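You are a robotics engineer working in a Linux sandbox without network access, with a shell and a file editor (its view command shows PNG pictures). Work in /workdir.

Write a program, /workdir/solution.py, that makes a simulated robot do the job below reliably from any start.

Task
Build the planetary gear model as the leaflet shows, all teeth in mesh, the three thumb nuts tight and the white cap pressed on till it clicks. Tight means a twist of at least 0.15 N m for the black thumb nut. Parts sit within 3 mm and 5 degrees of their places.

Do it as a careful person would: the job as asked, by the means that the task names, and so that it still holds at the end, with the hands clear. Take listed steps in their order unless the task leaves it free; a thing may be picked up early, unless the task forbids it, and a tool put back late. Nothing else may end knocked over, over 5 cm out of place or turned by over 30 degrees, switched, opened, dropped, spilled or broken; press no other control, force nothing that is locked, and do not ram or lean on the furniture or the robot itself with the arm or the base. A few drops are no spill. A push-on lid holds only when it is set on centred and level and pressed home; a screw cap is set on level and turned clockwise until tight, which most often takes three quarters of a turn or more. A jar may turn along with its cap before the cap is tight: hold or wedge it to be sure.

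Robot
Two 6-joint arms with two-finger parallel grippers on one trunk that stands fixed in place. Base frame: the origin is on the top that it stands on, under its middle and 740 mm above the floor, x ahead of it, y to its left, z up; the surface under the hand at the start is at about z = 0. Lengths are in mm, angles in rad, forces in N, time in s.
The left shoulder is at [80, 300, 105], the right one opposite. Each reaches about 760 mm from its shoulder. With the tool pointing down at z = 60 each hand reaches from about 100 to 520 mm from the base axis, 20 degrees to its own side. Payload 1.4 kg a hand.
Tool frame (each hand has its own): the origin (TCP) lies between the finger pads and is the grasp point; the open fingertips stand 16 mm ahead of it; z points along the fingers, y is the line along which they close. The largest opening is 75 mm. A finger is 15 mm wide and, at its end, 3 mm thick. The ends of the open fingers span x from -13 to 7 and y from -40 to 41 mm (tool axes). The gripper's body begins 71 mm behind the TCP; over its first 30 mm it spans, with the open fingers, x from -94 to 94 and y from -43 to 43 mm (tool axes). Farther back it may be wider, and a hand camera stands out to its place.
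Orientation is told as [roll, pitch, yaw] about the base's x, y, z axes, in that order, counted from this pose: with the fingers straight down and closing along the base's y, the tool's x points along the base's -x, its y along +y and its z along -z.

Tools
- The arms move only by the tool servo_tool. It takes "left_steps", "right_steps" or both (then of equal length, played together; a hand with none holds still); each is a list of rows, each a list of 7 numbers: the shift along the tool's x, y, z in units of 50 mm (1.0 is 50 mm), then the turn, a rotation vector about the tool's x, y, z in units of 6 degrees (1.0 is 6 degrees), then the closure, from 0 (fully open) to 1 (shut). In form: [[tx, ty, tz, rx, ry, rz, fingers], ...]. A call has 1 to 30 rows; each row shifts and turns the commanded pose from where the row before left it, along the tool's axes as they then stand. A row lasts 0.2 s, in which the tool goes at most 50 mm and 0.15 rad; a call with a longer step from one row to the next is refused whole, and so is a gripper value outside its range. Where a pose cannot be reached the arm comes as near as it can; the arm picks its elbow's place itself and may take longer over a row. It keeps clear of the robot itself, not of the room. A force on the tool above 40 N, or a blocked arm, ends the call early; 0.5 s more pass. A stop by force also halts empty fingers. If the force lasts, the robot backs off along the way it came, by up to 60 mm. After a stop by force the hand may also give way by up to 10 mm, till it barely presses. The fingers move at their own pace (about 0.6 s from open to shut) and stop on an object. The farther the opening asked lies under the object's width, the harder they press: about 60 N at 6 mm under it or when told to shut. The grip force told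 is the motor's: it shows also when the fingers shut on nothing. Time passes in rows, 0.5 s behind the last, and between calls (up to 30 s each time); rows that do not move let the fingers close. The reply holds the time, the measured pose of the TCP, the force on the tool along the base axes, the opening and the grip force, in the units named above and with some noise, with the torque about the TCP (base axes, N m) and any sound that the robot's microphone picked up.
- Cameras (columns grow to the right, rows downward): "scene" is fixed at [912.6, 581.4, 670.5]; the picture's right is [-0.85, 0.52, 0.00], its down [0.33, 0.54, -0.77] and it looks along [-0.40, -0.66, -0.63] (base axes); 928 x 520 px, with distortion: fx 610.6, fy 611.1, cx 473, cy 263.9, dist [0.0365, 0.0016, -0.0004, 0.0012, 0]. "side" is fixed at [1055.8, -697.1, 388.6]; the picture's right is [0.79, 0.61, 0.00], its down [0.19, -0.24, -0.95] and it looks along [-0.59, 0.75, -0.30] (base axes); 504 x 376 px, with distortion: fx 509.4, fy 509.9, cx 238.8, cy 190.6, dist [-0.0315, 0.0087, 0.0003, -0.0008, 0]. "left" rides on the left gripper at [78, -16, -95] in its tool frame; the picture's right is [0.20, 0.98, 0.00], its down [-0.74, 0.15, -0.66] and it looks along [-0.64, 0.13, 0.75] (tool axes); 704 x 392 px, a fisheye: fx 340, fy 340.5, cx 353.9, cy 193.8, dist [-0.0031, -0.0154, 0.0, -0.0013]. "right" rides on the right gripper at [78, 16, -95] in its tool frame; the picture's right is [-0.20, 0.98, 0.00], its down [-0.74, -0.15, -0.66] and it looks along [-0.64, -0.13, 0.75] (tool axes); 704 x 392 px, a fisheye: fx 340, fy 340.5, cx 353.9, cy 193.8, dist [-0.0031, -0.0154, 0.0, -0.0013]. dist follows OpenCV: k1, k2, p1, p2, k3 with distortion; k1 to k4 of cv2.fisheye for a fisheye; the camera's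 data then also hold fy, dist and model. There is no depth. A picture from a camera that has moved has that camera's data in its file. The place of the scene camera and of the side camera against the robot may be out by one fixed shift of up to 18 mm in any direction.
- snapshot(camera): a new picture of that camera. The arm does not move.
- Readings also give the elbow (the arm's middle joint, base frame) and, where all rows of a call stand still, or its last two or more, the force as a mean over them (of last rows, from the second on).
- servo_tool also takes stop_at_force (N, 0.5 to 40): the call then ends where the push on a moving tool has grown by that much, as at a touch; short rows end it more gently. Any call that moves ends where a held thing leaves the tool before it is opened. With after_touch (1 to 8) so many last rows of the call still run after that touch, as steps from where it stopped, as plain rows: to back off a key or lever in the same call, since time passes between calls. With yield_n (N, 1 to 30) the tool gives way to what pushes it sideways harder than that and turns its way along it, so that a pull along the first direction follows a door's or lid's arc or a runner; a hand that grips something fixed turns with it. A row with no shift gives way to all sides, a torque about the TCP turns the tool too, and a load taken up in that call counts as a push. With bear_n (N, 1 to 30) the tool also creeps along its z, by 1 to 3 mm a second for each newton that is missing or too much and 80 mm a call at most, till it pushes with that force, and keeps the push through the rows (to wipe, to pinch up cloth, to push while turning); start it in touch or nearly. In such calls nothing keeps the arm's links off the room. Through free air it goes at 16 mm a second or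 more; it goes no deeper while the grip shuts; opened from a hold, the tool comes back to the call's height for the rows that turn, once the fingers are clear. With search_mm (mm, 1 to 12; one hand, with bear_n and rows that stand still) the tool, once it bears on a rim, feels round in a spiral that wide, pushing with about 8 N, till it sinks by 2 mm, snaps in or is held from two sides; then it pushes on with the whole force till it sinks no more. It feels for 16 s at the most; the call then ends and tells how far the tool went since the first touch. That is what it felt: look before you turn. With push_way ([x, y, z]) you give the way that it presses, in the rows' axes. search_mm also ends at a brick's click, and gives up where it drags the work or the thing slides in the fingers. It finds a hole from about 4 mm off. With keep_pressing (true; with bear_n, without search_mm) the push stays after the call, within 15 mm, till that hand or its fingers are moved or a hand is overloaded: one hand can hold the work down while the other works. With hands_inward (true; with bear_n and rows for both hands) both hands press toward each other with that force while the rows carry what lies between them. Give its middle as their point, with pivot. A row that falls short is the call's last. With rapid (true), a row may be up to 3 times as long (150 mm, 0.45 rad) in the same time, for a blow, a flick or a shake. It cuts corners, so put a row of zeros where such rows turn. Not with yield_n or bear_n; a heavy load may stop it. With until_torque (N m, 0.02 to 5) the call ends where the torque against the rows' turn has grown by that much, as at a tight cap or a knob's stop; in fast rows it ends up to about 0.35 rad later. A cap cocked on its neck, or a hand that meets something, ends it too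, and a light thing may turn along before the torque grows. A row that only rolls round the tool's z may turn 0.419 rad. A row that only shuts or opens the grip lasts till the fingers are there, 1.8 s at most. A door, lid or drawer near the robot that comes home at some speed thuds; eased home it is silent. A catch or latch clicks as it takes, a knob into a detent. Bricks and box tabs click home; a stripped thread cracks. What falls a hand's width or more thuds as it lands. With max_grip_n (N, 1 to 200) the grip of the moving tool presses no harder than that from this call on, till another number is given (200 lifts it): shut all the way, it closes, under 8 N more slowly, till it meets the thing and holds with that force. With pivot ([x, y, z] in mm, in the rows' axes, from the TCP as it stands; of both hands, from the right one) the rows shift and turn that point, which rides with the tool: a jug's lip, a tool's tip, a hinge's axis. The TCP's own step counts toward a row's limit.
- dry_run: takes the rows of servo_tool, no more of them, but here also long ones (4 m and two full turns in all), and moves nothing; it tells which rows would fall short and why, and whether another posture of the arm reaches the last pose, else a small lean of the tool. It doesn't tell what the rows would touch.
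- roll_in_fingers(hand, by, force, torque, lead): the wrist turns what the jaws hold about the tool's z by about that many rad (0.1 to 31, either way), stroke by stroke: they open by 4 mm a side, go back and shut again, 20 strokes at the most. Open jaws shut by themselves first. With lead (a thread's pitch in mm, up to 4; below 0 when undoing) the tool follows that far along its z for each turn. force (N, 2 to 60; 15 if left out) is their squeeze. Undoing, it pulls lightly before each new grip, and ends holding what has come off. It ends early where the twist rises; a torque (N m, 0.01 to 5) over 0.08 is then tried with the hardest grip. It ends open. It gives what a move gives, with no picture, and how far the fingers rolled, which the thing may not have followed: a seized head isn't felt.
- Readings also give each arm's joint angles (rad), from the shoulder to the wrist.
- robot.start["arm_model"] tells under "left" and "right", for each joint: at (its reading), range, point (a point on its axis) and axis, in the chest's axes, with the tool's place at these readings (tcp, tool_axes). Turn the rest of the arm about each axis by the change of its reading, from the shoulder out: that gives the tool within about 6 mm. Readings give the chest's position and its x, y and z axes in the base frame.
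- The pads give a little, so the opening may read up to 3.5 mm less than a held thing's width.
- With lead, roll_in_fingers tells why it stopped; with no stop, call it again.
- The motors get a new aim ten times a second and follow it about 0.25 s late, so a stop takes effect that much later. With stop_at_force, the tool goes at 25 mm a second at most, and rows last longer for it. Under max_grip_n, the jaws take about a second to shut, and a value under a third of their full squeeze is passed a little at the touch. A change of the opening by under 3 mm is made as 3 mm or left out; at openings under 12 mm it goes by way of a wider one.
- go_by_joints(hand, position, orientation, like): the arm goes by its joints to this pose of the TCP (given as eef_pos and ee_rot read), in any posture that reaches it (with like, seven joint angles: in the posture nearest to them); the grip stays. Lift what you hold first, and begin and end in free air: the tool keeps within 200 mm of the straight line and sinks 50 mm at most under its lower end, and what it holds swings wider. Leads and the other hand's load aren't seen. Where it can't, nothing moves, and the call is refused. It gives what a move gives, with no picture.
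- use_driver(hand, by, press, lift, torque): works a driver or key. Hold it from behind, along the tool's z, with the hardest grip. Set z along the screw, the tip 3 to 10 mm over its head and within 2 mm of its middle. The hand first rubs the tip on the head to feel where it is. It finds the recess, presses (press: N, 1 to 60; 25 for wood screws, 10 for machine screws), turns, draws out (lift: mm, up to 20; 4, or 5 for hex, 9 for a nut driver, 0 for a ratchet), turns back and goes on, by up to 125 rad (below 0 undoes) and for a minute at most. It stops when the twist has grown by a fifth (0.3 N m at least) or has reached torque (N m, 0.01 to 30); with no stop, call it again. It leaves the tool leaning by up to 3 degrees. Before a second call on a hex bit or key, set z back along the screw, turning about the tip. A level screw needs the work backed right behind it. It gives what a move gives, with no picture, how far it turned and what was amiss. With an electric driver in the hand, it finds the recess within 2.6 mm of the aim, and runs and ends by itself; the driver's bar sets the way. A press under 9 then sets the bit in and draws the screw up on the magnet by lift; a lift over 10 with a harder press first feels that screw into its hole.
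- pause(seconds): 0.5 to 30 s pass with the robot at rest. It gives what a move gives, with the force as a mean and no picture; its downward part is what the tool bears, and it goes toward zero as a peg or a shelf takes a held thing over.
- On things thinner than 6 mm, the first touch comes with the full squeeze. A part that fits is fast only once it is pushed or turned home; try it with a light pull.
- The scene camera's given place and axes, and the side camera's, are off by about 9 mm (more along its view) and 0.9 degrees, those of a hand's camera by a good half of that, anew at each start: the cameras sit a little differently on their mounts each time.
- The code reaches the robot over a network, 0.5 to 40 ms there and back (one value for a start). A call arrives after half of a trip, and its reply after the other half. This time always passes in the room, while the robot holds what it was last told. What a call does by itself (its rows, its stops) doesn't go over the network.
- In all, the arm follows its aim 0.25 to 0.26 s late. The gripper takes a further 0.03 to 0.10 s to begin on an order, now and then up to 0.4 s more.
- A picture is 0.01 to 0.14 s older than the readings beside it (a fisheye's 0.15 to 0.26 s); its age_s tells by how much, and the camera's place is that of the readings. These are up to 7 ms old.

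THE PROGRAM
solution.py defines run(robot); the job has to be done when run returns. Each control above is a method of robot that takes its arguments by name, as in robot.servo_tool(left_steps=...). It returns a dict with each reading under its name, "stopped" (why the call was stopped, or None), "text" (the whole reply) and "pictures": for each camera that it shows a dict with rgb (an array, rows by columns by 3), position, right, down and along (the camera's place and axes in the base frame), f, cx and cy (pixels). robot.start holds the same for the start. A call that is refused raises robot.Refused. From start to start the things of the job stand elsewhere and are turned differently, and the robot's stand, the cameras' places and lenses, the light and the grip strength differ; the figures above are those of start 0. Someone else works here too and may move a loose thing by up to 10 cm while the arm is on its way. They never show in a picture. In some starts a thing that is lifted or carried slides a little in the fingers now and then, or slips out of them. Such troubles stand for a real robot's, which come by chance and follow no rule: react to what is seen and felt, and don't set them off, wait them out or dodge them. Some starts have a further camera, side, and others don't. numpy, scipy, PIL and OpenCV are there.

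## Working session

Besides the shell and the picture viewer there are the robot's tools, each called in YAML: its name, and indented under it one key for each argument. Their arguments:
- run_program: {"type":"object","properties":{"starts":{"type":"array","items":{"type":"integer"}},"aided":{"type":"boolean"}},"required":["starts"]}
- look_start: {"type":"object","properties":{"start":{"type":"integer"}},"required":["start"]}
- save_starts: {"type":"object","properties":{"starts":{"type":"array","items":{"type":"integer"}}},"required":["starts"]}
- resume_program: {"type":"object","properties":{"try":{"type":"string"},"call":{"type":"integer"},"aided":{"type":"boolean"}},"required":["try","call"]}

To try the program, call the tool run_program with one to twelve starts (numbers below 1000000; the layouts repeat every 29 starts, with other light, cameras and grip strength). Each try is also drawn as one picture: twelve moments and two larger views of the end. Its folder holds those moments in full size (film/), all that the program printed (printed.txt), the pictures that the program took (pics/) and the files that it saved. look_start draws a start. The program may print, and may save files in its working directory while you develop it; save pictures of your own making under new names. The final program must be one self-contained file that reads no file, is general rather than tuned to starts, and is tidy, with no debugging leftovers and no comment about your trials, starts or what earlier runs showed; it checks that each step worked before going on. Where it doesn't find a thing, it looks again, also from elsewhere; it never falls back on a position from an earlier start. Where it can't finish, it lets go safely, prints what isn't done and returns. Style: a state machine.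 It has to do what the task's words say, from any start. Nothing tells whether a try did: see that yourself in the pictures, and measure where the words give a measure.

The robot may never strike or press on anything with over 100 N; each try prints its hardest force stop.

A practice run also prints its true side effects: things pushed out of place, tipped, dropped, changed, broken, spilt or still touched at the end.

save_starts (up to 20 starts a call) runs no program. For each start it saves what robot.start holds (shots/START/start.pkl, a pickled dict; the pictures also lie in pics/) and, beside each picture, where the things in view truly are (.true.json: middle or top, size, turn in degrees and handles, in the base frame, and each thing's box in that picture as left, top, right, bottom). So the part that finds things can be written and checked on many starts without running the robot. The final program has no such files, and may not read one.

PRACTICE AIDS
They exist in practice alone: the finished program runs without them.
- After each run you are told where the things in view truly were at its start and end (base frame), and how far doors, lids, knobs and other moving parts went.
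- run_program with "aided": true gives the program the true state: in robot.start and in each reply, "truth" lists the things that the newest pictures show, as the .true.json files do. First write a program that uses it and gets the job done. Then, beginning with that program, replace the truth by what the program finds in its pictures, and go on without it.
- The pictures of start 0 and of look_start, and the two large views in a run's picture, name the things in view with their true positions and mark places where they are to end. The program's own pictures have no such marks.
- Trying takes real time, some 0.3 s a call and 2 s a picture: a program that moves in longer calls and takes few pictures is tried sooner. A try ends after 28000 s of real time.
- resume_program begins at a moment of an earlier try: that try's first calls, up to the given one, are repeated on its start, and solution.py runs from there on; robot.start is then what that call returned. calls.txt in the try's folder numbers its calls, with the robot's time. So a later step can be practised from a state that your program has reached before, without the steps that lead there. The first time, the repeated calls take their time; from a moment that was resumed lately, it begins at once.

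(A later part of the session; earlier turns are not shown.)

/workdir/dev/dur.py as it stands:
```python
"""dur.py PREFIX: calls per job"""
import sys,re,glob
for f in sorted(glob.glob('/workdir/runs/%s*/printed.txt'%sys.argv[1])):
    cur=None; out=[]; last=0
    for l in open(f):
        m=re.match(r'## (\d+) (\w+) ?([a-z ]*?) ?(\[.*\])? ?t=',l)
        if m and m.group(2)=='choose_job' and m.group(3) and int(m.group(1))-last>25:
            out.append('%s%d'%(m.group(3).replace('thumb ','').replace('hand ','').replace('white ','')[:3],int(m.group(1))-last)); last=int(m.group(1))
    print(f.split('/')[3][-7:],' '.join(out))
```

```bash
cd /workdir; sed -n 330,640p src/f_builder.py
```

```text
            return self.tidy_up
        self.plan_grasp()
        by_plate = self.gap_to_plate(self.spot[:3, 3]) < 10
        arm.travel(self.grasp_at(100 - self.spot[2, 3] if by_plate else 50), TRAVEL, OPEN)
        view = arm.look()
        if by_plate:
            arm.find_plate(view, self.stack(), self.plate)
        found = self.make_out(view)
        if found is None:
            return self.choose_job
        moved, self.spot = apart(found, self.spot), found
        self.loose = [(part, spot) for part, spot in self.loose if part is not job.part or apart(spot, found) > 20]
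        if self.arm_for(found) is not arm:
            return self.change_arms
        return self.take_part if moved < 20 else self.find_part

    def take_part(self):
        arm, job, part = self.arm, self.job, self.job.part
        self.plan_grasp()
        on_plate = self.gap_to_plate(self.spot[:3, 3]) < 0
        arm.move(self.grasp_at(14), stride=10, opening=min(OPEN, part.width + (14 if on_plate else 22)))
        fit = arm.look().track(part.shape, self.spot, spread(2, 2, 0.4 * DEG, 2 * DEG), [(self.stack(), self.plate)])
        if fit.support < 0.55:
            return self.find_part
        self.spot = upright(fit.pose[:3, 3], yaw_of(fit.pose))
        arm.move(self.grasp_at(6), stride=4)
        if part.hold[2] > 0 or self.spot[2, 3] > BOARD + 4:
            arm.settle(self.grasp_at(0), 1.2, (-1, 1), yaw=2 * DEG, point=FINGERTIP)
        else:
            arm.settle(self.grasp_at(0), 1.2, (1, 7), yaw=2 * DEG, point=FINGERTIP)
            arm.lower(1 - arm.miss(self.grasp_at(0), arm.joints)[0][2], 1)
        if norm(arm.miss(self.grasp_at(0), arm.joints)[0][:3]) > 4:
            raise Trouble(f"the fingers do not get round the {part.name}")
        self.held = inv(arm.tool) @ self.spot
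        self.engaged = self.at_slot(self.spot, 4) and self.spot[2, 3] < self.plate[2, 3] + job.gates[-1].height - 1
        arm.grip(0, part.squeeze)
        if self.engaged:
            self.yaw = yaw_of(inv(self.plate) @ self.spot)
            self.sight()
            return self.push_home
        arm.heard = ""
        arm.move(raised(arm.tool, 12), stride=6)
        self.see_held(arm.look(), self.plate, 2.5)
        return self.carry_part

    def see_held(self, view, plate, doubt):
        """Measures how the part sits in the fingers."""
        arm, part = self.arm, self.job.part
        if part.fills(arm.opening):
            for size, least in ((doubt, 0.6), (3 * doubt, 0.5), (6, 0.5)):
                fit = view.track(part.shape, arm.tool @ self.held, spread(size, size, size * DEG, 2 * size * DEG),
                                 [(self.stack(), plate)])
                if fit.support > least:
                    self.held = inv(arm.tool) @ fit.pose
                    return
        raise Trouble(f"the {part.name} does not show in the fingers")

    # -- fitting it

    def tool_for(self, height, turn=0.0):
        """The tool's pose that has the held part at this height above its slot."""
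        return self.base @ self.job.at(height, self.yaw + turn) @ inv(self.held)

    def offset(self):
        """Where the held part is: off the slot's axis (x, y) and above the plate (z)."""
        return carry(inv(self.base), (self.arm.tool @ self.held)[:3, 3]) - (*self.job.slot, 0)

    def gates_ahead(self):
        return [gate for gate in self.job.gates if self.offset()[2] > gate.height - gate.bite]

    def look_at_plate(self, pose):
        """A picture in which the plate has been found; the job's part is at about the given pose."""
        view = self.arm.look()
        seen = self.arm.find_plate(view, self.stack(), self.plate, [(self.job.part.shape, pose)])
        if seen is None:
            raise Trouble("the plate does not show in the hand's picture")
        self.base = seen
        return view

    def sight(self):
        """Measures the plate and the held part in one picture."""
        view = self.look_at_plate(self.arm.tool @ self.held)
        self.see_held(view, self.base, 1)
        return view

    def free_yaw(self):
        """The part's turn on the plate when the hand has its heading at the slot."""
        return wrap(self.slot_heading() - heading_of(self.base @ inv(self.held)))

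    def carry_part(self):
        self.base = self.plate
        self.yaw = self.free_yaw()
        self.arm.travel(self.tool_for(max(self.job.gates[0].height, STUD_TOP) + 14), TRAVEL)
        view = self.sight()
        self.yaw, self.misses = self.meshing_yaw(view, self.free_yaw()), 0
        return self.line_up

    def phase(self, view, kind, shape):
        """The turn, within one pitch of the shape's marks, of the gears of a kind that are on the plate."""
        total = 0
        for pose in (pose for part, pose in self.built if part is kind):
            others = [(self.stack(pose), self.base), (self.job.part.shape, self.arm.tool @ self.held)]
            fit = view.track(shape, self.base @ pose, spread(0.4, 0.4, 0.3 * DEG, DEG), others, False, 0)
            total += fit.support * fit.count * np.exp(1j * shape.fold * yaw_of(inv(self.base) @ fit.pose))
        return np.angle(total) / shape.fold

    def meshing_yaw(self, view, yaw):
        """The turn nearest to the given one at which the held part fits those on the plate."""
        part = self.job.part
        if part is A_PLANET:
            return yaw + wrap(-self.phase(view, THE_SUN, SUN) - yaw, 24 * DEG)
        if part is THE_RING:
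            return yaw + wrap(self.phase(view, A_PLANET, PLANET) / 3 + 4 * DEG - yaw, 8 * DEG)
        if part is THE_CARRIER:
            return yaw + wrap(-yaw, 120 * DEG)
        if part is THE_WHEEL:
            return yaw + wrap(self.phase(view, THE_SUN, SHANK) - yaw, 60 * DEG)
        return yaw

    def line_up(self):
        """Brings the part to hover just over the next gate, by sight."""
        arm, job = self.arm, self.job
        if self.gates_ahead() and self.offset()[2] > self.gates_ahead()[0].height + 15:
            arm.move(self.tool_for(self.gates_ahead()[0].height + 9), stride=5)
            self.sight()
        if not self.gates_ahead():
            return self.push_home
        gate, feel = self.gates_ahead()[0], FEELS[self.misses]
        aside = frame(turned(heading_of(arm.tool) * UP) @ (*feel[:2], 0))
        for _ in range(4):
            goal = aside @ self.tool_for(gate.height, feel[2] * job.twist)
            settled = arm.settle(goal, gate.play, (2.5, 8), yaw=job.twist, point=self.held[:3, 3], wary=True)
            if settled and gate.play > 0.9:
                break
            self.sight()
            miss = arm.miss_below(aside @ self.tool_for(gate.height), self.held[:3, 3])[0]
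            if gate not in self.gates_ahead():
                return self.line_up
            if norm(miss[:2]) < gate.play + 0.2:
                break
        return self.pass_gate

    def pass_gate(self):
        """Lowers the part with a light push; where it stays on top, it is tried again a little differently."""
        arm, job = self.arm, self.job
        gate = (self.gates_ahead() or job.gates[-1:])[0]
        arm.lower(self.offset()[2] - gate.height + gate.bite + 2, 3)
        arm.relax()
        view = self.sight()
        if gate in self.gates_ahead() and not job.part.hold[:2].any():
            arm.press(raised(arm.tool, -2), (arm.tool @ self.held)[:3, 3], 8)
            view = self.sight()
        self.misses = self.misses + 1 if gate in self.gates_ahead() else 0
        if self.misses == len(FEELS):
            raise Trouble(f"the {job.part.name} does not go on")
        if self.misses and job.part in (A_PLANET, THE_RING):
            self.yaw = self.meshing_yaw(view, self.yaw)
        return self.line_up

    def push_home(self):
        """Pushes harder and harder till the part is down; the cap has to be heard to click."""
        arm, job = self.arm, self.job
        self.engaged = True
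        seat = job.seat + (THREAD if job.part is A_NUT else 0)
        for force in job.pushes:
            arm.press(self.tool_for(min(seat, self.offset()[2])), carry(self.base, (*job.slot, seat)), force)
            self.sight()
            if job.part is THE_CAP:
                if self.offset()[2] < seat + 1.8 and ("snap" in arm.heard or "click" in arm.heard):
                    return self.let_go
            elif self.offset()[2] < seat + (1.9 if job.part in (THE_SUN, A_PLANET) and force > 20 else 1.2):
                return self.run_nut_down if job.part is A_NUT else self.let_go
        if job.part in (THE_RING, THE_CARRIER):
            return self.let_go      # held at one side and loose on its seat, it may drop the rest of the way
        raise Trouble(f"the {job.part.name} does not go home")

    # -- a nut's strokes

    def nut_pose(self, height, turn):
        """The tool's pose round the nut, turned from the arm's own heading."""
        middle = carry(self.base, (*self.job.slot, height))
        return grasp_pose(A_NUT, middle, self.arm.bearing_to(middle) + turn, 35 * DEG)

    def run_nut_down(self):
        """Spins the nut down in brisk strokes, with a grip so light that it slips rather than strains the stud."""
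        arm, job = self.arm, self.job
        height = min(self.offset()[2], job.seat + THREAD)
        half = max((half for half in np.arange(10, 39, 2) * DEG
                    if min(arm.room(self.nut_pose(height, turn)) for turn in (half, -half)) > 0.1), default=10 * DEG)
        shares = np.linspace(0, 1, int(2 * half / 0.24) + 2)[1:]
        arm.grip(ROUND_NUT)
        arm.move(self.nut_pose(height, 0), stride=10)
        trim, turn = np.zeros(3), 0.0
        while height > job.seat + 0.2:
            start, middle = self.nut_pose(height, half), carry(self.base, (*job.slot, height))
            arm.swing([frame(share * trim) @ self.nut_pose(height, turn + share * (half - turn)) for share in shares],
                      ROUND_NUT)
            miss = arm.miss(start, arm.joints)[0][:3]
            trim += 0.6 * miss
            if norm(miss) > 3:
                arm.settle(start, 2, (-2, 2), 2 * DEG, 4 * DEG, FINGERTIP)
                miss = arm.miss(start, arm.joints)[0][:3]
            across = start[:3, 1]
            start = frame(across * (across @ miss) - miss) @ start
            try:
                arm.swing([swung(start, middle, -2 * half * share * UP) for share in shares], A_NUT.width - 2)
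            except Trouble as stop:
                if "left the tool" not in str(stop):    # which is how a slip of the light grip is told
                    raise
                arm.grip(ROUND_NUT)
                arm.anchor()
            height, turn = height - PITCH * half / np.pi, -half
        return self.tighten_nut

    def tighten_nut(self):
        """Slow strokes with the full grip, till two in a row meet the torque."""
        arm, job, half, stops = self.arm, self.job, 25 * DEG, 0
        for _ in range(30):
            arm.grip(ROUND_NUT)
            arm.anchor()
            arm.move(self.nut_pose(job.seat, half), stride=20)
            arm.settle(self.nut_pose(job.seat, half), 1.2, (-1.2, 1.2), 2 * DEG, 4 * DEG, FINGERTIP)
            arm.grip(0)
            self.held = inv(arm.tool) @ self.base @ job.at(job.seat)
            if not A_NUT.fills(arm.opening):
                raise Trouble("the thumb nut is not in the fingers")
            stops = stops + 1 if arm.twist(carry(self.base, (*job.slot, job.seat)), 2 * half, TIGHT) else 0
            arm.relax()
            if stops == 2:
                return self.let_go
        raise Trouble("the thumb nut does not get tight")

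    # -- letting go

    def release(self):
        """Opens the fingers and raises them; tells where the part was."""
        arm = self.arm
        pose = arm.tool if self.held is None else arm.tool @ self.held
        arm.grip(max(arm.opening, self.job.part.width + 10))
        self.spot, self.held, self.engaged = upright(pose[:3, 3], yaw_of(pose)), None, False
        arm.move(arm.eased(raised(arm.tool, 25)), stride=6)

    def let_go(self):
        """Lets go, and sees that the part stays at its place."""
        job, shape = self.job, self.job.part.shape
        self.release()
        view = self.look_at_plate(self.spot)
        home = job.at(job.seat, yaw_of(inv(self.base) @ self.spot))
        fit = view.track(shape, self.base @ home, spread(1, 2, DEG, 3 * DEG), [(self.stack(), self.base)],
                         job.part is THE_CARRIER)
        off = step_between(self.base @ home, fit.pose)
        if fit.support < 0.5 or norm(off[:2]) > 2.5 or off[2] > 1.5 or norm(off[3:5]) > 4 * DEG:
            raise Trouble(f"the {job.part.name} does not sit at its place")
        self.built.append((job.part, job.at(job.seat)))
        self.steps[0].remove(job)
        return self.choose_job

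    def put_back(self):
        """Lowers the held part to where it was taken from."""
        arm, goal = self.arm, self.spot @ inv(self.held)
        if apart(arm.tool, goal) > 10:
            arm.travel(raised(goal, 14), TRAVEL)
        arm.settle(goal, 3, (1, 9), 3 * DEG, 5 * DEG, tries=5)
        arm.lower(1 - arm.miss(goal, arm.joints)[0][2], 1)

    def recover(self):
        """After a mishap with a part: carries it again, or lets go of it and takes it afresh from where it is."""
        arm, job = self.arm, self.job
        arm.relax()
        if self.held is not None and arm.opening > 3 and not self.engaged:
            if job.failures % 2 and job.failures < PATIENCE and job.part.fills(arm.opening):
                return self.carry_part
            self.put_back()
        spot, lost = self.spot, self.held is not None
        self.release()
        if not lost:
            self.spot = spot
        elif not self.at_slot(self.spot, 10):
            self.spot[2, 3] = BOARD
        return self.find_part if job.failures < PATIENCE else self.tidy_up

    # -- the end

    def tidy_up(self):
        """Puts the leaflet back and takes the hands away."""
        if self.arm:
            self.withdraw(0)
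            self.bring_leaflet(self.arm, self.leaflet_home[1, 3])
            self.arm.fold(PARKED)
        return self.report

    def report(self):
        left = [job.part.name for step in self.steps for job in step]
        print(f"Not done: {', '.join(left)}." if left else "The model is built.")
        for arm in self.arms:
            if arm.closure > 0:
                try:
                    arm.grip(OPEN)
                except (Trouble, self.robot.Refused) as trouble:
                    print(trouble)


def run(robot):
    builder = Builder(robot)
    state = builder.survey
    while state:
        state = builder.advance(state)
```

```bash
cd /workdir; cat src/a_geometry.py src/b_shapes.py
```

```text
from itertools import product

import cv2
import numpy as np
from numpy.linalg import inv, norm
from scipy.spatial.transform import Rotation

DEG = np.pi / 180
UP = np.array([0.0, 0.0, 1.0])


class Trouble(Exception):
    """A step did not come off; the text says what was seen or felt."""


# ---------------------------------------------------------------- rigid motions

def turned(vector):
    """The rotation matrix of a rotation vector."""
    return cv2.Rodrigues(np.array(vector, float))[0]


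def turn_of(matrix):
    """The rotation vector of a rotation matrix."""
    return Rotation.from_matrix(matrix).as_rotvec()


def frame(place=(0, 0, 0), axes=None):
    pose = np.eye(4)
    pose[:3, 3] = place
    if axes is not None:
        pose[:3, :3] = axes
    return pose


def upright(place, yaw=0.0):
    return frame(place, turned(yaw * UP))


def carry(pose, points):
    return np.asarray(points, float) @ pose[:3, :3].T + pose[:3, 3]


def nudged(pose, step):
    """The pose after a shift and a turn (six numbers) in its own axes."""
    return pose @ frame(step[:3], turned(step[3:]))


def step_between(first, second):
    relative = inv(first) @ second
    return np.r_[relative[:3, 3], turn_of(relative[:3, :3])]


def raised(pose, height):
    return frame(height * UP) @ pose


def swung(pose, point, vector):
    """The pose turned about a fixed point."""
    return frame(point, turned(vector)) @ frame(-np.asarray(point)) @ pose


def yaw_of(pose):
    return np.arctan2(pose[1, 0] - pose[0, 1], pose[0, 0] + pose[1, 1])


def lean_of(pose):
    return np.arccos(np.clip(pose[2, 2], -1, 1))


def wrap(angle, period=2 * np.pi):
    return (angle + period / 2) % period - period / 2


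def polar(radius, angle, z=0.0):
    return np.array([radius * np.cos(angle), radius * np.sin(angle), z])


def hand_axes(heading, lean):
    """Fingers pointing down, leaning towards the heading and closing across it."""
    return turned(heading * UP) @ turned([0, -lean, 0]) @ np.diag([-1.0, 1.0, -1.0])


def spread(across, up, tip, yaw):
    """The covariance of an upright thing's pose."""
    return np.diag(np.square([across, across, up, tip, tip, yaw]))


# ---------------------------------------------------------------- what things look like

def ring_edge(radius, z, at=(0, 0), arc=(0, 2 * np.pi)):
    """Points on a level circle, each with its tangent."""
    count = int(np.clip(radius * (arc[1] - arc[0]) / 1.6, 12, 150))
    a = arc[0] + (np.arange(count) + 0.5) * (arc[1] - arc[0]) / count
    return np.c_[at[0] + radius * np.cos(a), at[1] + radius * np.sin(a), np.full(count, z),
                 -np.sin(a), np.cos(a), np.zeros(count)]


def line_edge(start, end, pitch=1.6):
    """Points on a straight edge, each with its tangent."""
    start, way = np.array(start, float), np.subtract(end, start)
    count = max(2, round(norm(way) / pitch))
    share = (np.arange(count)[:, None] + 0.5) / count
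    return np.c_[start + way * share, np.tile(way / norm(way), (count, 1))]


def repeated(edges, fold):
    """The edges, set all round the axis so many times."""
    edges = np.vstack(edges)
    turns = [turned(2 * np.pi * k / fold * UP).T for k in range(fold)]
    return [np.c_[edges[:, :3] @ axes, edges[:, 3:] @ axes] for axes in turns]


class Shape:
    """A thing's edges and bulk in its own frame, whose z is its axis.

    edges: what can be seen without knowing how the thing is turned; marks: what shows its turn,
    fold times round; walls: upright cylinders (x, y, radius, z0, z1), seen by their outlines;
    tubes: solids (x, y, outer radius, inner radius, z0, z1) that hide what lies behind them;
    skirts: edges of side faces, running anticlockwise, that show only where the face does.
    """

    def __init__(self, edges=(), walls=(), tubes=(), marks=(), fold=1, skirts=()):
        self.edges, self.walls, self.marks, self.fold = list(edges), walls, list(marks), fold
        self.tubes, self.skirts = np.array(tubes, float).reshape(-1, 6), list(skirts)

    def outline(self, eye, marks=True):
        edges = self.edges + (self.marks if marks else [])
        for skirt in self.skirts:
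            sight = eye - skirt[:, :3]
            edges = edges + [skirt[np.cross(sight, skirt[:, 3:])[:, 2] > 0.2 * norm(sight, axis=1)]]
        for x, y, radius, low, high in self.walls:
            towards = np.arctan2(eye[1] - y, eye[0] - x)
            aside = np.arccos(min(1, radius / np.hypot(eye[0] - x, eye[1] - y)))
            for angle in (towards - aside, towards + aside):
                foot = polar(radius, angle) + (x, y, 0)
                edges = edges + [line_edge(foot + low * UP, foot + high * UP)]
        return np.vstack(edges)

    def hides(self, points, eye):
        """Which of the points lie behind this thing for the eye."""
        x, y, outer, inner, low, high = self.tubes.T
        way = eye - points
        dx, dy = points[:, :1] - x, points[:, 1:2] - y
        a = way[:, :1] ** 2 + way[:, 1:2] ** 2 + 1e-9
        b, c = dx * way[:, :1] + dy * way[:, 1:2], dx * dx + dy * dy

        def within(radius):
            root = np.sqrt(np.maximum(b * b - a * (c - radius ** 2), 0))
            return (-b - root) / a, (-b + root) / a

        levels = np.sort([(z - points[:, 2:]) / (way[:, 2:] + 1e-9) for z in (low + 0.1, high - 0.1)], 0)
        enter, leave = within(outer - 0.1)
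        enter = np.maximum(np.maximum(enter, levels[0]), 0)
        leave = np.minimum(np.minimum(leave, levels[1]), 1)
        bore_in, bore_out = within(inner + 0.1)
        return ((enter < leave) & ~((inner > 0) & (bore_in <= enter) & (leave <= bore_out))).any(1)


class Stack:
    """Several things, given as (shape, pose) pairs, seen as one. Gears may turn, so their teeth are left out."""

    marks = ()

    def __init__(self, members):
        self.members = members

    def outline(self, eye, marks=True):
        edges = []
        for shape, pose in self.members:
            own = shape.outline(carry(inv(pose), eye), marks and shape is CARRIER)
            own = own[::3] if shape is RING else own
            edges.append(np.c_[carry(pose, own[:, :3]), own[:, 3:] @ pose[:3, :3].T])
        return np.vstack(edges)

    def hides(self, points, eye):
        backs = [(shape, inv(pose)) for shape, pose in self.members]
        return np.any([shape.hides(carry(back, points), carry(back, eye)) for shape, back in backs], 0)


STUDS = [polar(45, k * 120 * DEG + np.pi)[:2] for k in range(3)]
PLATE_TOP = 9.4           # above the kit board
SEAT, GEAR_SEAT, CENTRE_TOP, SHOULDER, STUD_TOP = 1.7, 2.1, 16.5, 20.7, 39.6     # above the plate


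def plate_shape():
    edges = repeated([line_edge((85, -74, 0), (85, 74, 0), 3)], 4)
    edges += [ring_edge(8, 0.7, at) for at in STUDS + [(0, 0)]]
    walls = [(0, 0, 5.85, 3, CENTRE_TOP - 2)]
    tubes = [(0, 0, 6, 0, 0, CENTRE_TOP)]
    for x, y in STUDS:
        walls += [(x, y, 5.85, 3, SHOULDER - 2), (x, y, 2.5, SHOULDER + 2, STUD_TOP - 3)]
        tubes += [(x, y, 5.85, 0, 0, SHOULDER), (x, y, 2.5, 0, 0, STUD_TOP)]
    return Shape(edges, walls, tubes)


def gear_marks():
    return repeated([line_edge((20, 0.8 * s, 17), (24.5, 0.8 * s, 17), 2) for s in (1, -1)]
                    + [line_edge((25.35, s, 4), (25.35, s, 13), 3) for s in (1, -1)], 15)


def carrier_rim(z):
    return [ring_edge(9.5, z, (-45, 0), (65 * DEG, 295 * DEG)), ring_edge(16, z, arc=(-28 * DEG, 28 * DEG)),
            line_edge((-17, 7.1, z), (-37, 7.1, z)), line_edge((-37, -7.1, z), (-17, -7.1, z))]


PLATE = plate_shape()
BEARING = Shape([ring_edge(radius, 8) for radius in (14.05, 11.6, 8.6, 6)], [(0, 0, 14, 1, 7)],
                [(0, 0, 13.8, 6, 0, 8)], skirts=[ring_edge(13.9, 0)])
PLANET = Shape([ring_edge(18.85, 17), ring_edge(6.15, 17)], (), [(0, 0, 25.2, 6.15, 0, 16.7)], gear_marks(), 15)
SUN = Shape([ring_edge(18.85, 17), ring_edge(3, 60)], [(0, 0, 8.4, 19, 36), (0, 0, 4, 53.5, 58.5)],
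            [(0, 0, 25.2, 0, 0, 16.7), (0, 0, 8.2, 0, 17, 38), (0, 0, 6.5, 0, 38, 52), (0, 0, 3.7, 0, 52, 59.5)],
            gear_marks(), 15, [ring_edge(8.4, 17), ring_edge(8.4, 38)])
SHANK = Shape(SUN.edges, SUN.walls, SUN.tubes,
              repeated([line_edge(polar(7.5, 30 * DEG, 39), polar(7.5, 30 * DEG, 50), 1)], 6), 6, SUN.skirts)
RING = Shape([ring_edge(78, 19), ring_edge(71.3, 19)], (), [(0, 0, 77.5, 65, 0, 19)],
             repeated([line_edge((66, 0.8 * s, 19), (70.5, 0.8 * s, 19), 2) for s in (1, -1)], 45), 45, [ring_edge(78, 0)])
CARRIER = Shape([ring_edge(9, 6)], (),
                [(0, 0, 14, 9, 0, 6)] + [(*(k * at), 6.5, 0, 0, 6) for at in STUDS for k in (0.4, 0.6, 0.8, 1)],
                repeated([ring_edge(3.05, 6, (-45, 0))] + carrier_rim(6), 3), 3, repeated(carrier_rim(0.1), 3))
NUT = Shape([ring_edge(11.2, 14), ring_edge(3.05, 14)], [(0, 0, 12.05, 5, 12)], [(0, 0, 11.5, 0, 4, 13.8)],
            skirts=[ring_edge(11.8, 3.9)])
WHEEL = Shape([ring_edge(26.1, 12), ring_edge(20.9, 12), ring_edge(12.15, 14)], [(0, 0, 27.3, 2, 9)],
              [(0, 0, 26, 21, 0, 11.7), (0, 0, 11.5, 0, 0, 14)],
              repeated([line_edge((6.7, -3.2, 14), (6.7, 3.2, 14))], 6), 6, [ring_edge(27, 0)])
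CAP = Shape([ring_edge(7.2, 14), ring_edge(10, 11.5)], [(0, 0, 10, 1, 10.5)],
            [(0, 0, 9.8, 0, 0, 11.5), (0, 0, 7.2, 0, 0, 14)], skirts=[ring_edge(10, 0)])

# The leaflet's frame lies on the table under the middle of its lower edge; it leans back along -x.
LEAFLET_HALF, LEAFLET_FOOT, LEAFLET_TOP = 210, np.array([0.0, 0.0, 5.0]), np.array([-148.5, 0.0, 267.0])
LEAFLET_CORNERS = np.array([end + (0, side * LEAFLET_HALF, 0) for end, side in
                            ((LEAFLET_FOOT, -1), (LEAFLET_FOOT, 1), (LEAFLET_TOP, 1), (LEAFLET_TOP, -1))])
LEAFLET = Shape([line_edge(LEAFLET_CORNERS[k - 1], LEAFLET_CORNERS[k], 5) for k in range(4)])

# A finger's outline as its own hand's camera sees it; y counts from the pad outwards.
FINGER = np.array([(-64.08, 2.33, -50), (-6.31, -1.13, 14.22), (5.5, -0.5, 16), (6.08, 1.91, 15.8),
                   (6.28, 6.66, -11.5), (6.44, 22.65, -50)])


def finger_points(points, side, opening):
    return (points + (0, opening / 2, 0)) * (1, side, 1)


def open_fingers_shape():
    edges = []
    for side in (1, -1):
        corners = finger_points(FINGER, side, 75)
        for k, (start, end) in enumerate([(0.4, 0.95), (0.15, 0.85), (0.25, 0.75), (0.05, 0.9), (0.1, 0.7)]):
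            way = corners[k + 1] - corners[k]
            edges.append(line_edge(corners[k] + start * way, corners[k] + end * way, 0.4 if k == 2 else 2))
    return Shape(edges)


OPEN_FINGERS = open_fingers_shape()


class Blob:
    """How a thing stands out in a picture: its colour, and points on it and beside it.

    colour is a hue in degrees, "white" or "black"; the thing looks the same fold times round.
    """

    def __init__(self, colour, inside, outside, contrast, fold=0):
        self.colour, self.contrast = colour, contrast
        self.inside, self.outside = (np.vstack(edges)[:, :3] for edges in (inside, outside))
        self.inside, self.outside = (points[::1 + len(points) // 36] for points in (self.inside, self.outside))
        self.yaws = np.arange(0, 360 / fold, 10) * DEG if fold else [0.0]


def square_edge(half):
    return repeated([line_edge((half, -half, 0), (half, half, 0), 20)], 4)


def leaflet_edge(grown):
    corners = LEAFLET_CORNERS.mean(0) + grown * (LEAFLET_CORNERS - LEAFLET_CORNERS.mean(0))
    return [line_edge(corners[k - 1], corners[k], 45) for k in range(4)]


PLATE_BLOB = Blob("white", square_edge(74), square_edge(106), 0.25, 4)
LEAFLET_BLOB = Blob("white", leaflet_edge(0.95), leaflet_edge(1.1), 0.05)
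LEAFLET_BLOB.yaws = np.arange(-24, 25, 6) * DEG
```

```bash
cd /workdir; cat src/c_vision.py; cat dev/dv.py; cat dev/lg.sh
```

```text
# ---------------------------------------------------------------- pictures

class Fit:
    """A thing as found in a picture: pose, its covariance, and the share of its edges that were seen."""

    def __init__(self, pose, cover, support, count):
        self.pose, self.cover, self.support, self.count = pose, cover, support, count


class View:
    """A picture together with its lens, the camera's pose and the gains that take out its colour cast."""

    def __init__(self, picture, pose=None, balance=1.0):
        self.rgb, self.balance = np.asarray(picture["rgb"], np.float32), balance
        self.focal = np.array([picture["f"], picture.get("fy", picture["f"])])
        self.centre = np.array([picture["cx"], picture["cy"]])
        self.dist = list(picture.get("dist", [0] * 5))
        self.fisheye = picture.get("model") == "fisheye"
        axes = np.array([picture["right"], picture["down"], picture["along"]], float).T
        self.pose = frame(picture["position"], Rotation.from_matrix(axes).as_matrix()) if pose is None else pose
        self.clear = np.zeros(self.rgb.shape[:2], np.uint8)
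        self.clear[3:-3, 3:-3] = 1
        if self.fisheye:
            rows, columns = np.indices(self.clear.shape)
            self.clear[np.hypot(columns - self.centre[0], rows - self.centre[1]) > 342] = 0
        self._fields = {}

    def pixels(self, points):
        """Where points, given in the camera's frame, show."""
        k = self.dist
        if self.fisheye:
            aside = np.hypot(points[..., 0], points[..., 1]) + 1e-9
            angle = np.arctan2(aside, points[..., 2])
            bent = angle * np.polyval([k[3], k[2], k[1], k[0], 1], angle ** 2)
            return points[..., :2] * (bent / aside)[..., None] * self.focal + self.centre
        x, y = points[..., 0] / points[..., 2], points[..., 1] / points[..., 2]
        r2 = x * x + y * y
        gain = np.polyval([k[4], k[1], k[0], 1], r2)
        bent = [x * gain + 2 * k[2] * x * y + k[3] * (r2 + 2 * x * x),
                y * gain + 2 * k[3] * x * y + k[2] * (r2 + 2 * y * y)]
        return np.stack(bent, -1) * self.focal + self.centre

    def project(self, points):
        return self.pixels(carry(inv(self.pose), points))

    def sample(self, image, pixels, how=cv2.INTER_LINEAR):
        """The image's values at an array of pixels."""
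        flat = np.asarray(pixels, np.float32).reshape(-1, 2)
        block = np.resize(flat, (len(flat) // 256 + 1, 256, 2))
        values = cv2.remap(image, block, None, how, borderMode=cv2.BORDER_REPLICATE)
        values = values.reshape(-1, *image.shape[2:])[:len(flat)]
        return values.reshape(pixels.shape[:-1] + image.shape[2:])

    def in_sight(self, points, others=()):
        """Which points are in the picture and not behind the fingers or the given (shape, pose) pairs."""
        seen = self.sample(self.clear, self.project(points), cv2.INTER_NEAREST) > 0
        for shape, pose in others:
            back = inv(pose)
            seen &= ~shape.hides(carry(back, points), carry(back, self.pose[:3, 3]))
        return seen

    def blank_fingers(self, tool, opening):
        base = np.array([(-70, 0, -62), (-70, 24, -62), (7, 0, -62), (7, 28, -62)])
        mask = np.zeros_like(self.clear)
        for side in (1, -1):
            for part in (FINGER[:5], np.vstack([FINGER[[0, 1, 4, 5]], base])):
                corners = finger_points(part, side, opening)
                rims = np.linspace(corners[:, None], corners[None], 5).reshape(-1, 3)
                hull = cv2.convexHull(self.project(carry(tool, rims)).round().astype(np.int32))
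                cv2.fillConvexPoly(mask, hull, 1)
        self.clear[cv2.dilate(mask, np.ones((5, 5), np.uint8)) > 0] = 0

    def balance_on(self, plate):
        """The gains that make the white plate white."""
        points = carry(plate, PLATE_BLOB.inside)
        white = np.median(self.sample(self.rgb, self.project(points[self.in_sight(points)])), 0)
        return white.mean() / white

    def tint(self, colour):
        """For each pixel, how much it is of the colour."""
        smooth = cv2.GaussianBlur(self.rgb * self.balance, (0, 0), 0.6)
        if colour == "white":
            return np.log(smooth.min(2) + 8)
        if colour == "black":
            return -np.log(smooth.max(2) + 8)
        hue, saturation, value = cv2.split(cv2.cvtColor(smooth, cv2.COLOR_RGB2HSV))
        return saturation * value / (value + 30) * np.exp(-(wrap(hue - colour, 360) / 18) ** 2)

    def scan(self, blob, middle, reach, pitch, apart):
        """Level poses within reach (along x and y) of the middle where the blob shows, the clearest first."""
        tint = self.tint(blob.colour)
        shifts = np.mgrid[-reach[0]:reach[0] + 1:pitch, -reach[1]:reach[1] + 1:pitch, 0:1].reshape(3, -1).T
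        places = (middle + shifts)[self.in_sight(middle + shifts + blob.inside.mean(0))]
        if not len(places):
            return []
        scores = []
        for yaw in blob.yaws:
            inside, outside = (self.sample(tint, self.project(places[:, None] + points @ turned(yaw * UP).T))
                               for points in (blob.inside, blob.outside))
            scores.append((np.quantile(inside, 0.3, 1) + inside.mean(1)
                           - np.quantile(outside, 0.7, 1) - outside.mean(1)) / 2)
        yaws, scores, found = np.argmax(scores, 0), np.max(scores, 0), []
        while scores.max() > blob.contrast and len(found) < 8:
            best = scores.argmax()
            found.append(upright(places[best], blob.yaws[yaws[best]]))
            scores[norm(places - places[best], axis=1) < apart] = -1
        return found

    def edge_field(self, blur):
        """The strength and direction of the picture's edges, as doubled angles."""
        if 0 not in self._fields:
            smooth = cv2.GaussianBlur(self.rgb, (0, 0), 0.8)
            gx, gy = cv2.Sobel(smooth, -1, 1, 0) / 8, cv2.Sobel(smooth, -1, 0, 1) / 8
            field = np.dstack([(gx * gx - gy * gy).sum(2), 2 * (gx * gy).sum(2)])
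            size = norm(field, axis=2, keepdims=True) + 1e-6
            self._fields[0] = field / size * np.minimum(np.sqrt(size) / 12, 1) * self.clear[..., None]
        if blur not in self._fields:
            self._fields[blur] = cv2.GaussianBlur(self._fields[0], (0, 0), blur)
        return self._fields[blur]

    def edges_of(self, shape, pose, others=(), marks=True):
        """The shape's edge points that this picture should show."""
        edges = shape.outline(carry(inv(pose), self.pose[:3, 3]), marks)
        return edges[self.in_sight(carry(pose, edges[:, :3]), [(shape, pose), *others])]

    def drawn(self, edges, pose):
        """Pixels and normals of edge points."""
        pixels = self.project(carry(pose, edges[:, :3]))
        along = self.project(carry(pose, edges[:, :3] + 0.1 * edges[:, 3:])) - pixels
        return pixels, along[:, ::-1] * (1, -1) / (norm(along, axis=1, keepdims=True) + 1e-9)

    def slopes(self, edges, pose):
        """How the pixels move with each of the six numbers of a small step of the pose."""
        pixels = self.project(carry(pose, edges[:, :3]))
        sizes = [0.01] * 3 + [1e-4] * 3
        return np.array([(self.project(carry(nudged(pose, step), edges[:, :3])) - pixels) / size
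                         for size, step in zip(sizes, np.diag(sizes))])

    def match(self, pixels, normals, blur):
        """How well the picture's edges lie along the given ones."""
        doubled = np.c_[normals[:, 0] ** 2 - normals[:, 1] ** 2, 2 * normals[:, 0] * normals[:, 1]]
        return (self.sample(self.edge_field(blur), pixels) * doubled.astype(np.float32)).sum((-1, -2))

    def nearest_edges(self, pixels, normals, reach):
        """Distance along each normal to the likeliest edge, and that edge's strength."""
        steps = np.arange(-reach - 1, reach + 1.01, 0.5)
        across = pixels[:, None] + steps[:, None] * normals[:, None]
        along = (normals[:, ::-1] * (-1, 1))[:, None]
        profile = sum(self.sample(self.rgb, across + k * along) for k in (-0.8, 0, 0.8)) / 3
        rise = norm(profile[:, 2:] - profile[:, :-2], axis=2)
        before, here, after = rise[:, :-2], rise[:, 1:-1], rise[:, 2:]
        score = np.sqrt(here) * (here > before) * (here >= after) * np.exp(-0.5 * (steps[2:-2] / reach) ** 2)
        best = np.arange(len(pixels)), score.argmax(1)
        bend = np.minimum(before[best] - 2 * here[best] + after[best], -1e-6)
        offset = np.clip(0.25 * (before[best] - after[best]) / bend, -0.5, 0.5)
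        return steps[2:-2][best[1]] + offset, here[best] * (score[best] > 0)

    def search(self, edges, pose, cover, seed):
        """The pose within the covariance whose edges match the picture best, by narrowing random draws."""
        rng = np.random.default_rng(seed)
        edges = rng.permutation(edges)[:250]
        start, prior, least = pose, inv(cover), cover * 1e-4
        for _ in range(9):
            pixels, normals = self.drawn(edges, pose)
            steps = rng.multivariate_normal(np.zeros(6), cover * 1.7, 1500)
            moves = np.tensordot(steps, self.slopes(edges, pose), 1)
            blur = float(np.clip(round(np.abs(moves).mean() / 2.5), 1, 5))
            total = steps + step_between(start, pose)
            score = self.match(pixels + moves, normals, blur) / len(edges)
            best = steps[np.argsort(0.002 * ((total @ prior) * total).sum(1) - score)[:40]]
            pose, cover = nudged(pose, best.mean(0)), np.cov(best.T) * 0.8 + least
        return pose

    def refine(self, shape, pose, start, cover, others, marks):
        """Pulls the edges on to the picture's, held back by what was known (start and its covariance)."""
        prior = inv(cover)
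        for reach in (3, 2, 2):
            edges = self.edges_of(shape, pose, others, marks)
            if len(edges) < 12:
                return Fit(start, cover, 0, 0)
            pixels, normals = self.drawn(edges, pose)
            gaps, strength = self.nearest_edges(pixels, normals, reach)
            rows = (self.slopes(edges, pose) * normals).sum(2).T
            step, gone = np.zeros(6), step_between(start, pose)
            for _ in range(5):
                weights = np.clip(strength / 12 - 0.25, 0, 1) / (1 + ((gaps - rows @ step) / 0.5) ** 2) / 0.7 ** 2
                known = rows.T @ (rows * weights[:, None]) + prior
                step = np.linalg.solve(known, rows.T @ (weights * gaps) - prior @ gone)
            pose = nudged(pose, step)
        support = np.mean((strength > 5) & (np.abs(gaps - rows @ step) < 0.9))
        return Fit(pose, inv(known), support, len(edges))

    def best_turn(self, shape, pose, others):
        """The pose turned about its axis till the shape's marks match."""
        def score(turn):
            edges = self.edges_of(shape, turn, others)
            return self.match(*self.drawn(edges, turn), 1.0) / len(edges) if len(edges) else -1

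        period = 2 * np.pi / shape.fold
        angles = np.linspace(-period / 2, period / 2, max(16, round(period / (1.5 * DEG))), endpoint=False)
        return max((pose @ upright((0, 0, 0), angle) for angle in angles), key=score)

    def track(self, shape, pose, cover, others=(), turn_known=True, tries=2):
        """Finds a thing near the pose where it is expected."""
        edges = self.edges_of(shape, pose, others, turn_known)
        if len(edges) < 12:
            return Fit(pose, cover, 0, 0)
        guesses = [pose] + [self.search(edges, pose, cover, seed) for seed in range(tries)]
        fit = max((self.refine(shape, guess, pose, cover, others, turn_known) for guess in guesses),
                  key=lambda found: found.support * np.sqrt(found.count))
        if turn_known or not shape.marks:
            return fit
        turn = inv(fit.pose) @ self.best_turn(shape, fit.pose, others)
        back = np.kron(np.eye(2), turn[:3, :3])
        cover = back.T @ cover @ back + spread(0, 0, 0, 2 * DEG)
        return self.refine(shape, fit.pose @ turn, pose @ turn, cover, others, True)


import sys,os,pickle,time,glob,io; sys.path.insert(0,'/workdir/dev')
import sol
from sol import *
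np.set_printoptions(precision=2,suppress=True,linewidth=200)
NAMES={id(v):k for k,v in vars(sol).items() if isinstance(v,(Shape,Part,Blob))}
def pp(T): return '%s r%s'%(T[:3,3],turn_of(T[:3,:3])/DEG)
def sd(c): return np.sqrt(np.diag(c))/np.array([1,1,1,DEG,DEG,DEG])
def errs(a): return '%s %s | %s %s'%(a.errors[:3],a.errors[3:9]/DEG,a.errors[9:12],a.errors[12:]/DEG)
class P(pickle.Pickler):
    def persistent_id(s,o):
        if isinstance(o,Log): return 'robot'
        return NAMES.get(id(o))
class U(pickle.Unpickler):
    robot=None
    def persistent_load(s,k): return s.robot if k=='robot' else getattr(sol,k)
def dump(o,f): P(f).dump(o); f.flush()
def load(f,robot=None):
    u=U(open(f,'rb') if isinstance(f,str) else f); u.robot=robot; return u.load()
def loadall(name):
    out=[]
    with open(name,'rb') as f:
        while True:
            try: out.append(load(f))
            except (EOFError,pickle.UnpicklingError): return out
class Log:
    """wraps the robot, keeps every reply (without pixels)"""
    def __init__(s,robot,n=0,budget=1e9):
        s.r=robot; s.start=robot.start; s.Refused=robot.Refused; s.f=open('log.pkl','wb'); s.n=n; s.t0=time.time(); s.budget=budget; s.time=0; s.truth=None
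    def __getattr__(s,name):
        if name.startswith('__'): raise AttributeError(name)
        def f(**kw):
            if time.time()-s.t0>s.budget: raise SystemError('dev budget')
            t=time.time(); o=getattr(s.r,name)(**kw); s.n+=1; s.time=o.get('time_s',s.time); s.truth=o.get('truth',s.truth)
            e={k:v for k,v in o.items() if k!='pictures'}; e['real']=time.time()-t
            dump((s.n,name,kw,e),s.f)
            for l in o.get('text','').split('\n'):
                if name!='snapshot' and l.strip() and not l.startswith(('left_','right_','time_s','chest','left joints','right joints','stops so','truth')): print('  [%d] %s'%(s.n,l[:220]))
            for p in o.get('pictures',{}).values(): p['call']=s.n
            return o
        return f
FITS=[None]
def hook():
    FITS[0]=open('fits.pkl','wb'); os.makedirs('im',exist_ok=True)
    init,track,blank=View.__init__,View.track,View.blank_fingers
    def i2(s,pic,*a):
        init(s,pic,*a); s.call=pic.get('call',0); s.meta={k:v for k,v in pic.items() if k!='rgb'}; s.fingers=None
        cv2.imwrite('im/%04d.png'%s.call,np.asarray(pic['rgb'])[...,::-1])
    def b2(s,tool,opening): blank(s,tool,opening); s.fingers=(inv(s.pose)@tool,opening)
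    def t2(s,shape,pose,cover,others=(),*a,**k):
        f=track(s,shape,pose,cover,others,*a,**k)
        dump(dict(call=s.call,meta=s.meta,cam=s.pose,fingers=s.fingers,shape=shape,start=pose,cover=cover,others=list(others),args=(a,k),fit=f),FITS[0])
        d=step_between(pose,f.pose); print('    #%d %s %.2f/%d %s d%s %s'%(s.call,NAMES.get(id(shape),'STACK'),f.support,f.count,f.pose[:3,3],d[:3],d[3:]/DEG)); return f
    View.__init__,View.track,View.blank_fingers=i2,t2,b2
    settle=Arm.settle
    def s2(a,goal,*x,**k):
        n=a.robot.n; ok=settle(a,goal,*x,**k); m=a.miss_below(goal,k.get('point',np.zeros(3)))[0]; print('    settle',ok,a.robot.n-n,m[:3],m[3:]/DEG,'q2 %.2f'%a.joints[2]); return ok
    Arm.settle=s2
    sight=Builder.sight
    def g2(b,*x,**k):
        v=sight(b,*x,**k); T=inv(b.base)@b.arm.tool@b.held; print('   => %d off'%b.robot.n,b.offset(),'tip',T[:2,2]/DEG,'yaw %.1f'%(wrap(yaw_of(T)-b.yaw)/DEG),'F',b.arm.force,'w',b.arm.opening,truth(b)); return v
    Builder.sight=g2
    twist=Arm.twist
    def w2(a,*x):
        h=heading_of(a.tool); ok=twist(a,*x); print('    twist',ok,'%.1f'%(wrap(h-heading_of(a.tool))/DEG),'M',a.moment,'F',a.force,a.opening,a.squeeze); return ok
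    Arm.twist=w2
    swing=Arm.swing
    def sw2(a,poses,opening):
        swing(a,poses,opening); m=a.miss(poses[-1],a.joints)[0]
        if opening<30: print('    #  swing',m[:3],'M %.2f'%a.moment[2],a.force,a.opening,a.squeeze)
    Arm.swing=sw2
    let=Builder.look_at_plate
    def l2(b,pose):
        v=let(b,pose)
        if b.held is None: print('   => %d released'%b.robot.n,truth(b))
        return v
    Builder.look_at_plate=l2
def truth(b):
    tr=b.robot.truth
    if not tr or b.job is None: return ''
    base=[t for t in tr if 'base' in t['name']]; key={'hand wheel':'wheel','white cap':'cap','carrier':'carrier'}.get(b.job.part.name,b.job.part.name)
    c=[t for t in tr if key in t['name']]
    if not c or not base: return ''
    B=np.array(base[0]['centre']); s=B[:2]+b.job.slot; t=min(c,key=lambda t:norm(t['centre'][:2]-s))
    return 'TRUE %s z %.1f yaw %s tilt %s base %s'%(t['centre'][:2]-s,t['foot_top_z'][0]-base[0]['foot_top_z'][0]-PLATE_TOP,t['yaw'],t['tilt'],B)
def viewof(run,r):
    pic=dict(r['meta']); pic['rgb']=cv2.imread('%s/im/%04d.png'%(run,r['call']))[...,::-1]; v=View(pic,r['cam'])
    if r['fingers'] is not None: v.blank_fingers(r['cam']@r['fingers'][0],r['fingers'][1])
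    return v
def drive(robot,setup=None,ckpt=None,budget=1e9,state=None,stop=None):
    r=Log(robot,budget=budget); hook(); hook2(); os.makedirs('ck',exist_ok=True)
    if ckpt: r.n,name,b=load(ckpt,r); st=getattr(b,state or name)
    else: b=Builder(r); st=b.survey
    if setup: setup(b)
    try:
        while st:
            with open('ck/%04d_%s.pkl'%(r.n,st.__name__),'wb') as f: dump((r.n,st.__name__,b),f)
            print('## %d %s %s t=%.0f real=%.0f'%(r.n,st.__name__,'%s %s'%(b.job.part.name,b.job.slot) if b.job else '',r.time,time.time()-r.t0),flush=True)
            if stop and stop(b,st.__name__): break
            st=b.advance(st) if hasattr(b,'advance') else st()
    except Exception as e:
        import traceback; print(traceback.format_exc()[-500:])
    print('END call',r.n,'t=%.0f real=%.0f'%(r.time,time.time()-r.t0)); print(' '*1500)
    return b
def startno(): return int(os.getcwd().split('start')[-1])
def hook2():
    an=Arm.anchor
    def a2(a):
        if not a.adrift: return
        q=a.joints.copy(); t=a.robot.time; an(a); print('   anchor',a.side,a.adrift,(a.joints-q)*1e3,'dt %.1f'%(a.robot.time-t))
    Arm.anchor=a2
    gr=Arm.grip
    def g2(a,o,*x):
        gr(a,o,*x)
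        if o==0: print('    # grip',a.opening,a.squeeze)
    Arm.grip=g2
#!/bin/bash
# lg.sh RUN fromcall tocall [all]
grep -v '^ *$' /workdir/runs/$1/printed.txt | awk -v a=$2 -v b=$3 '/^## /{n=$2} n>=a&&n<=b' | if [ -z "$4" ]; then grep -v '^    #'; else cat; fi | sed 's/ base \[460. -20.  34.\]//; s/  */ /g' | cut -c1-170
```

```bash
cd /workdir; cat dev/bias.py; python3 dev/bias.py 025 2>&1 | cut -c1-200 | head -60
```

```text
"""bias.py PREFIX : measured minus true offsets by job"""
import sys,re,glob,collections
import numpy as np
np.set_printoptions(precision=1,suppress=True,linewidth=200)
H=collections.defaultdict(lambda:collections.defaultdict(list))
for f in sorted(glob.glob('/workdir/runs/%s*/printed.txt'%sys.argv[1])):
    for l in open(f):
        m=re.match(r'## (\d+) (\w+) ?([a-z ]*?) ?(\[.*\])? ?t=',l)
        if m: st,part=m.group(2),(m.group(3)[:6]+re.sub(r'\s+',' ',m.group(4) or ''))
        m=re.match(r'\s+=> \d+ off \[\s*(\S+)\s+(\S+)\s+(\S+?)\s*\].*TRUE \[\s*(\S+)\s+(\S+?)\s*\] z (\S+) yaw \S+ tilt (\d+)',l)
        if m and int(m.group(7))<=1:
            v=np.array(m.groups()[:6],float); H[part][f.split('/')[3][-2:]].append(v[:3]-v[3:])
for p,d in H.items():
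    if len(sys.argv)>2 and sys.argv[2] not in p: continue
    M=np.array([np.median(v,0) for v in d.values()]); A=np.vstack(list(d.values()))
    print('%-22s n=%3d mean of runs %s sd between %s sd all %s'%(p,len(A),M.mean(0),M.std(0),A.std(0)))
    if len(sys.argv)>2: print('     ',' '.join('%s%s'%(k,np.median(v,0)) for k,v in d.items()))
bearin[-45. 0.]        n= 39 mean of runs [-0.5 -0.3  1. ] sd between [0.1 0.1 0.2] sd all [0.2 0.3 0.3]
bearin[ 22.5 -38.97]   n= 28 mean of runs [-0.6 -0.3  0.4] sd between [0.3 0.2 0.2] sd all [0.4 0.3 0.3]
bearin[0 0]            n= 44 mean of runs [-0.8 -0.4  0.8] sd between [0.5 0.1 0.2] sd all [0.6 0.3 0.4]
bearin[22.5 38.97]     n= 31 mean of runs [-0.7  0.1  0.3] sd between [0.4 0.2 0.4] sd all [0.5 0.3 0.4]
sun ge[0 0]            n= 26 mean of runs [-0.2  0.1  0.6] sd between [0.3 0.2 0.3] sd all [0.5 0.3 0.3]
planet[ 22.5 -38.97]   n= 58 mean of runs [ 0.1 -0.1  0.7] sd between [0.5 0.5 0.2] sd all [0.6 0.6 0.4]
planet[22.5 38.97]     n= 40 mean of runs [-0.3 -0.3  0.4] sd between [0.5 0.5 0.2] sd all [0.7 0.7 0.4]
planet[-45. 0.]        n=101 mean of runs [-0.7 -0.1  0.9] sd between [0.4 0.3 0.2] sd all [1.6 0.7 0.4]
ring g[0 0]            n= 42 mean of runs [-0.2  0.2  0.6] sd between [0.5 0.4 0.4] sd all [0.7 0.4 0.8]
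carrie[0 0]            n=106 mean of runs [10.6 -0.4  0.8] sd between [0.5 0.4 0.4] sd all [0.7 0.5 0.6]
thumb [-45. 0.]        n= 40 mean of runs [-0.3 -0.   0.3] sd between [0.5 0.5 0.4] sd all [0.6 0.6 0.4]
thumb [22.5 38.97]     n= 45 mean of runs [-0.4  0.1  0.1] sd between [0.9 0.5 0.3] sd all [0.8 0.5 0.5]
thumb [ 22.5 -38.97]   n= 47 mean of runs [ 0.3 -0.  -0.1] sd between [0.9 0.6 0.3] sd all [0.9 0.6 0.4]
hand w[0 0]            n= 19 mean of runs [ 0.2 -0.3  0.4] sd between [0.2 0.3 0.1] sd all [0.4 0.4 0.4]
white [0 0]            n= 28 mean of runs [-0.4 -0.2  0. ] sd between [0.4 0.4 0.3] sd all [0.5 0.5 0.5]
```

```bash
cd /workdir; cat dev/gate.py; cat dev/jobs.py; python3 dev/dur.py 025 2>&1 | cut -c1-200 | head -30; ls runs | tail -12
```

```text
"""gate.py PREFIXES part lo hi : measured offsets at hover and after lowering, with outcome"""
import sys,re,glob,collections
import numpy as np
np.set_printoptions(precision=2,suppress=True,linewidth=200)
part,lo,hi=sys.argv[2],float(sys.argv[3]),float(sys.argv[4])
R=[];SE=[]
for pre in sys.argv[1].split(','):
  for f in sorted(glob.glob('/workdir/runs/%s*/printed.txt'%pre)):
    last=None;new=False
    for l in open(f):
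        m=re.match(r'## (\d+) (\w+) ?([a-z ]*?) ?(\[.*\])? ?t=',l)
        if m: st,p=m.group(2),m.group(3)+re.sub(r'\s+',' ',m.group(4) or ''); new=True
        m=re.match(r'\s+=> \d+ off \[\s*(\S+)\s+(\S+)\s+(\S+?)\s*\] tip \[\s*(\S+)\s+(\S+?)\s*\] yaw (\S+)',l)
        if m and part in p:
            v=np.array(m.groups(),float)
            if st=='pass_gate' and new and last is not None and lo<last[2]<hi: R.append(np.r_[last,v,v[2]<lo-3.5,int(f.split('/')[3].split('start')[1])])
            if st=='push_home': SE.append(v)
            last=v; new=False
R=np.array(R); ok=R[:,12]>0; SE=np.array(SE)
print('n',len(R),'ok',ok.sum())
for t,k in(('ok',ok),('fail',~ok)):
    print(t,'hover mean',R[k,:6].mean(0),'sd',R[k,:6].std(0)); print('    after mean',R[k,6:12].mean(0),'sd',R[k,6:12].std(0))
print('seated',np.median(SE,0),SE.std(0))
if len(sys.argv)>5:
    for r in R[ok]: print(int(r[13]),r[[0,1,5]],r[[6,7,8,11]])
"""jobs.py RUNPREFIX part : per job: calls, heading, lean, number of passes"""
from dv import *
import re
for run in sorted(glob.glob('/workdir/runs/'+sys.argv[1]+'*')):
    out=[];cur=None
    for f in sorted(glob.glob(run+'/ck/*')):
        nm=os.path.basename(f)[5:-4]
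        if nm not in('pass_gate','push_home','let_go','recover'): continue
        n,name,B=load(f)
        if sys.argv[2] not in B.job.part.name: continue
        T=inv(B.base)@B.arm.tool; h=heading_of(T)/DEG; key=tuple(B.job.slot.round())
        if key!=cur: cur=key; out.append('\n  %s @%d:'%(np.array(key),n)); last=None
        if last is None or abs(h-last)>10: out.append('[h%.0f l%.0f]'%(h,np.arccos(-T[2,2])/DEG)); last=h
        out.append({'pass_gate':'g%.0f'%B.offset()[2] if B.held is not None else 'g','push_home':'P%.0f'%B.offset()[2] if B.held is not None else 'P','let_go':'OK','recover':'REC'}[nm])
    print(run[-7:],' '.join(out))
start24 bea119 bea53 bea61 bea90 sun60 pla88 pla61 pla48 rin47 car118 nut138 nut160
start25 bea109 bea38 bea92 bea82 sun68 pla97 pla57 pla288 rin53 car183 nut133 nut132 nut131 whe43 cap42
start26 bea113 bea50 bea92 bea73 sun78 pla98 pla77 pla110 rin45 car103 nut141 nut131 nut141 whe39 cap47
start27 bea119 bea45 bea51 bea80 sun60 pla75 pla63 pla49 rin70 car229 nut125 nut141 nut186 whe57 cap45
start28 bea118 bea54 bea57 bea74 sun45 pla159 pla46 pla66 rin46 car157 nut126 nut136 nut136 whe38 cap54
start29 bea168 bea46 bea70 bea112 sun60 pla77 pla76 pla108 rin47 car81 nut136 nut123 nut134 whe41 cap54
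start30 bea104 bea34 bea74 bea78 sun54 pla172 pla51 pla59 rin44 car187 nut134 nut153 nut147 whe71 cap48
start31 bea115 bea57 bea53 bea94 sun40 pla76 pla50 pla702 rin62 car81 nut121 nut135
022_start22
022_start23
023_start1
024_start1
025_start24
025_start25
025_start26
025_start27
025_start28
025_start29
025_start30
025_start31
```

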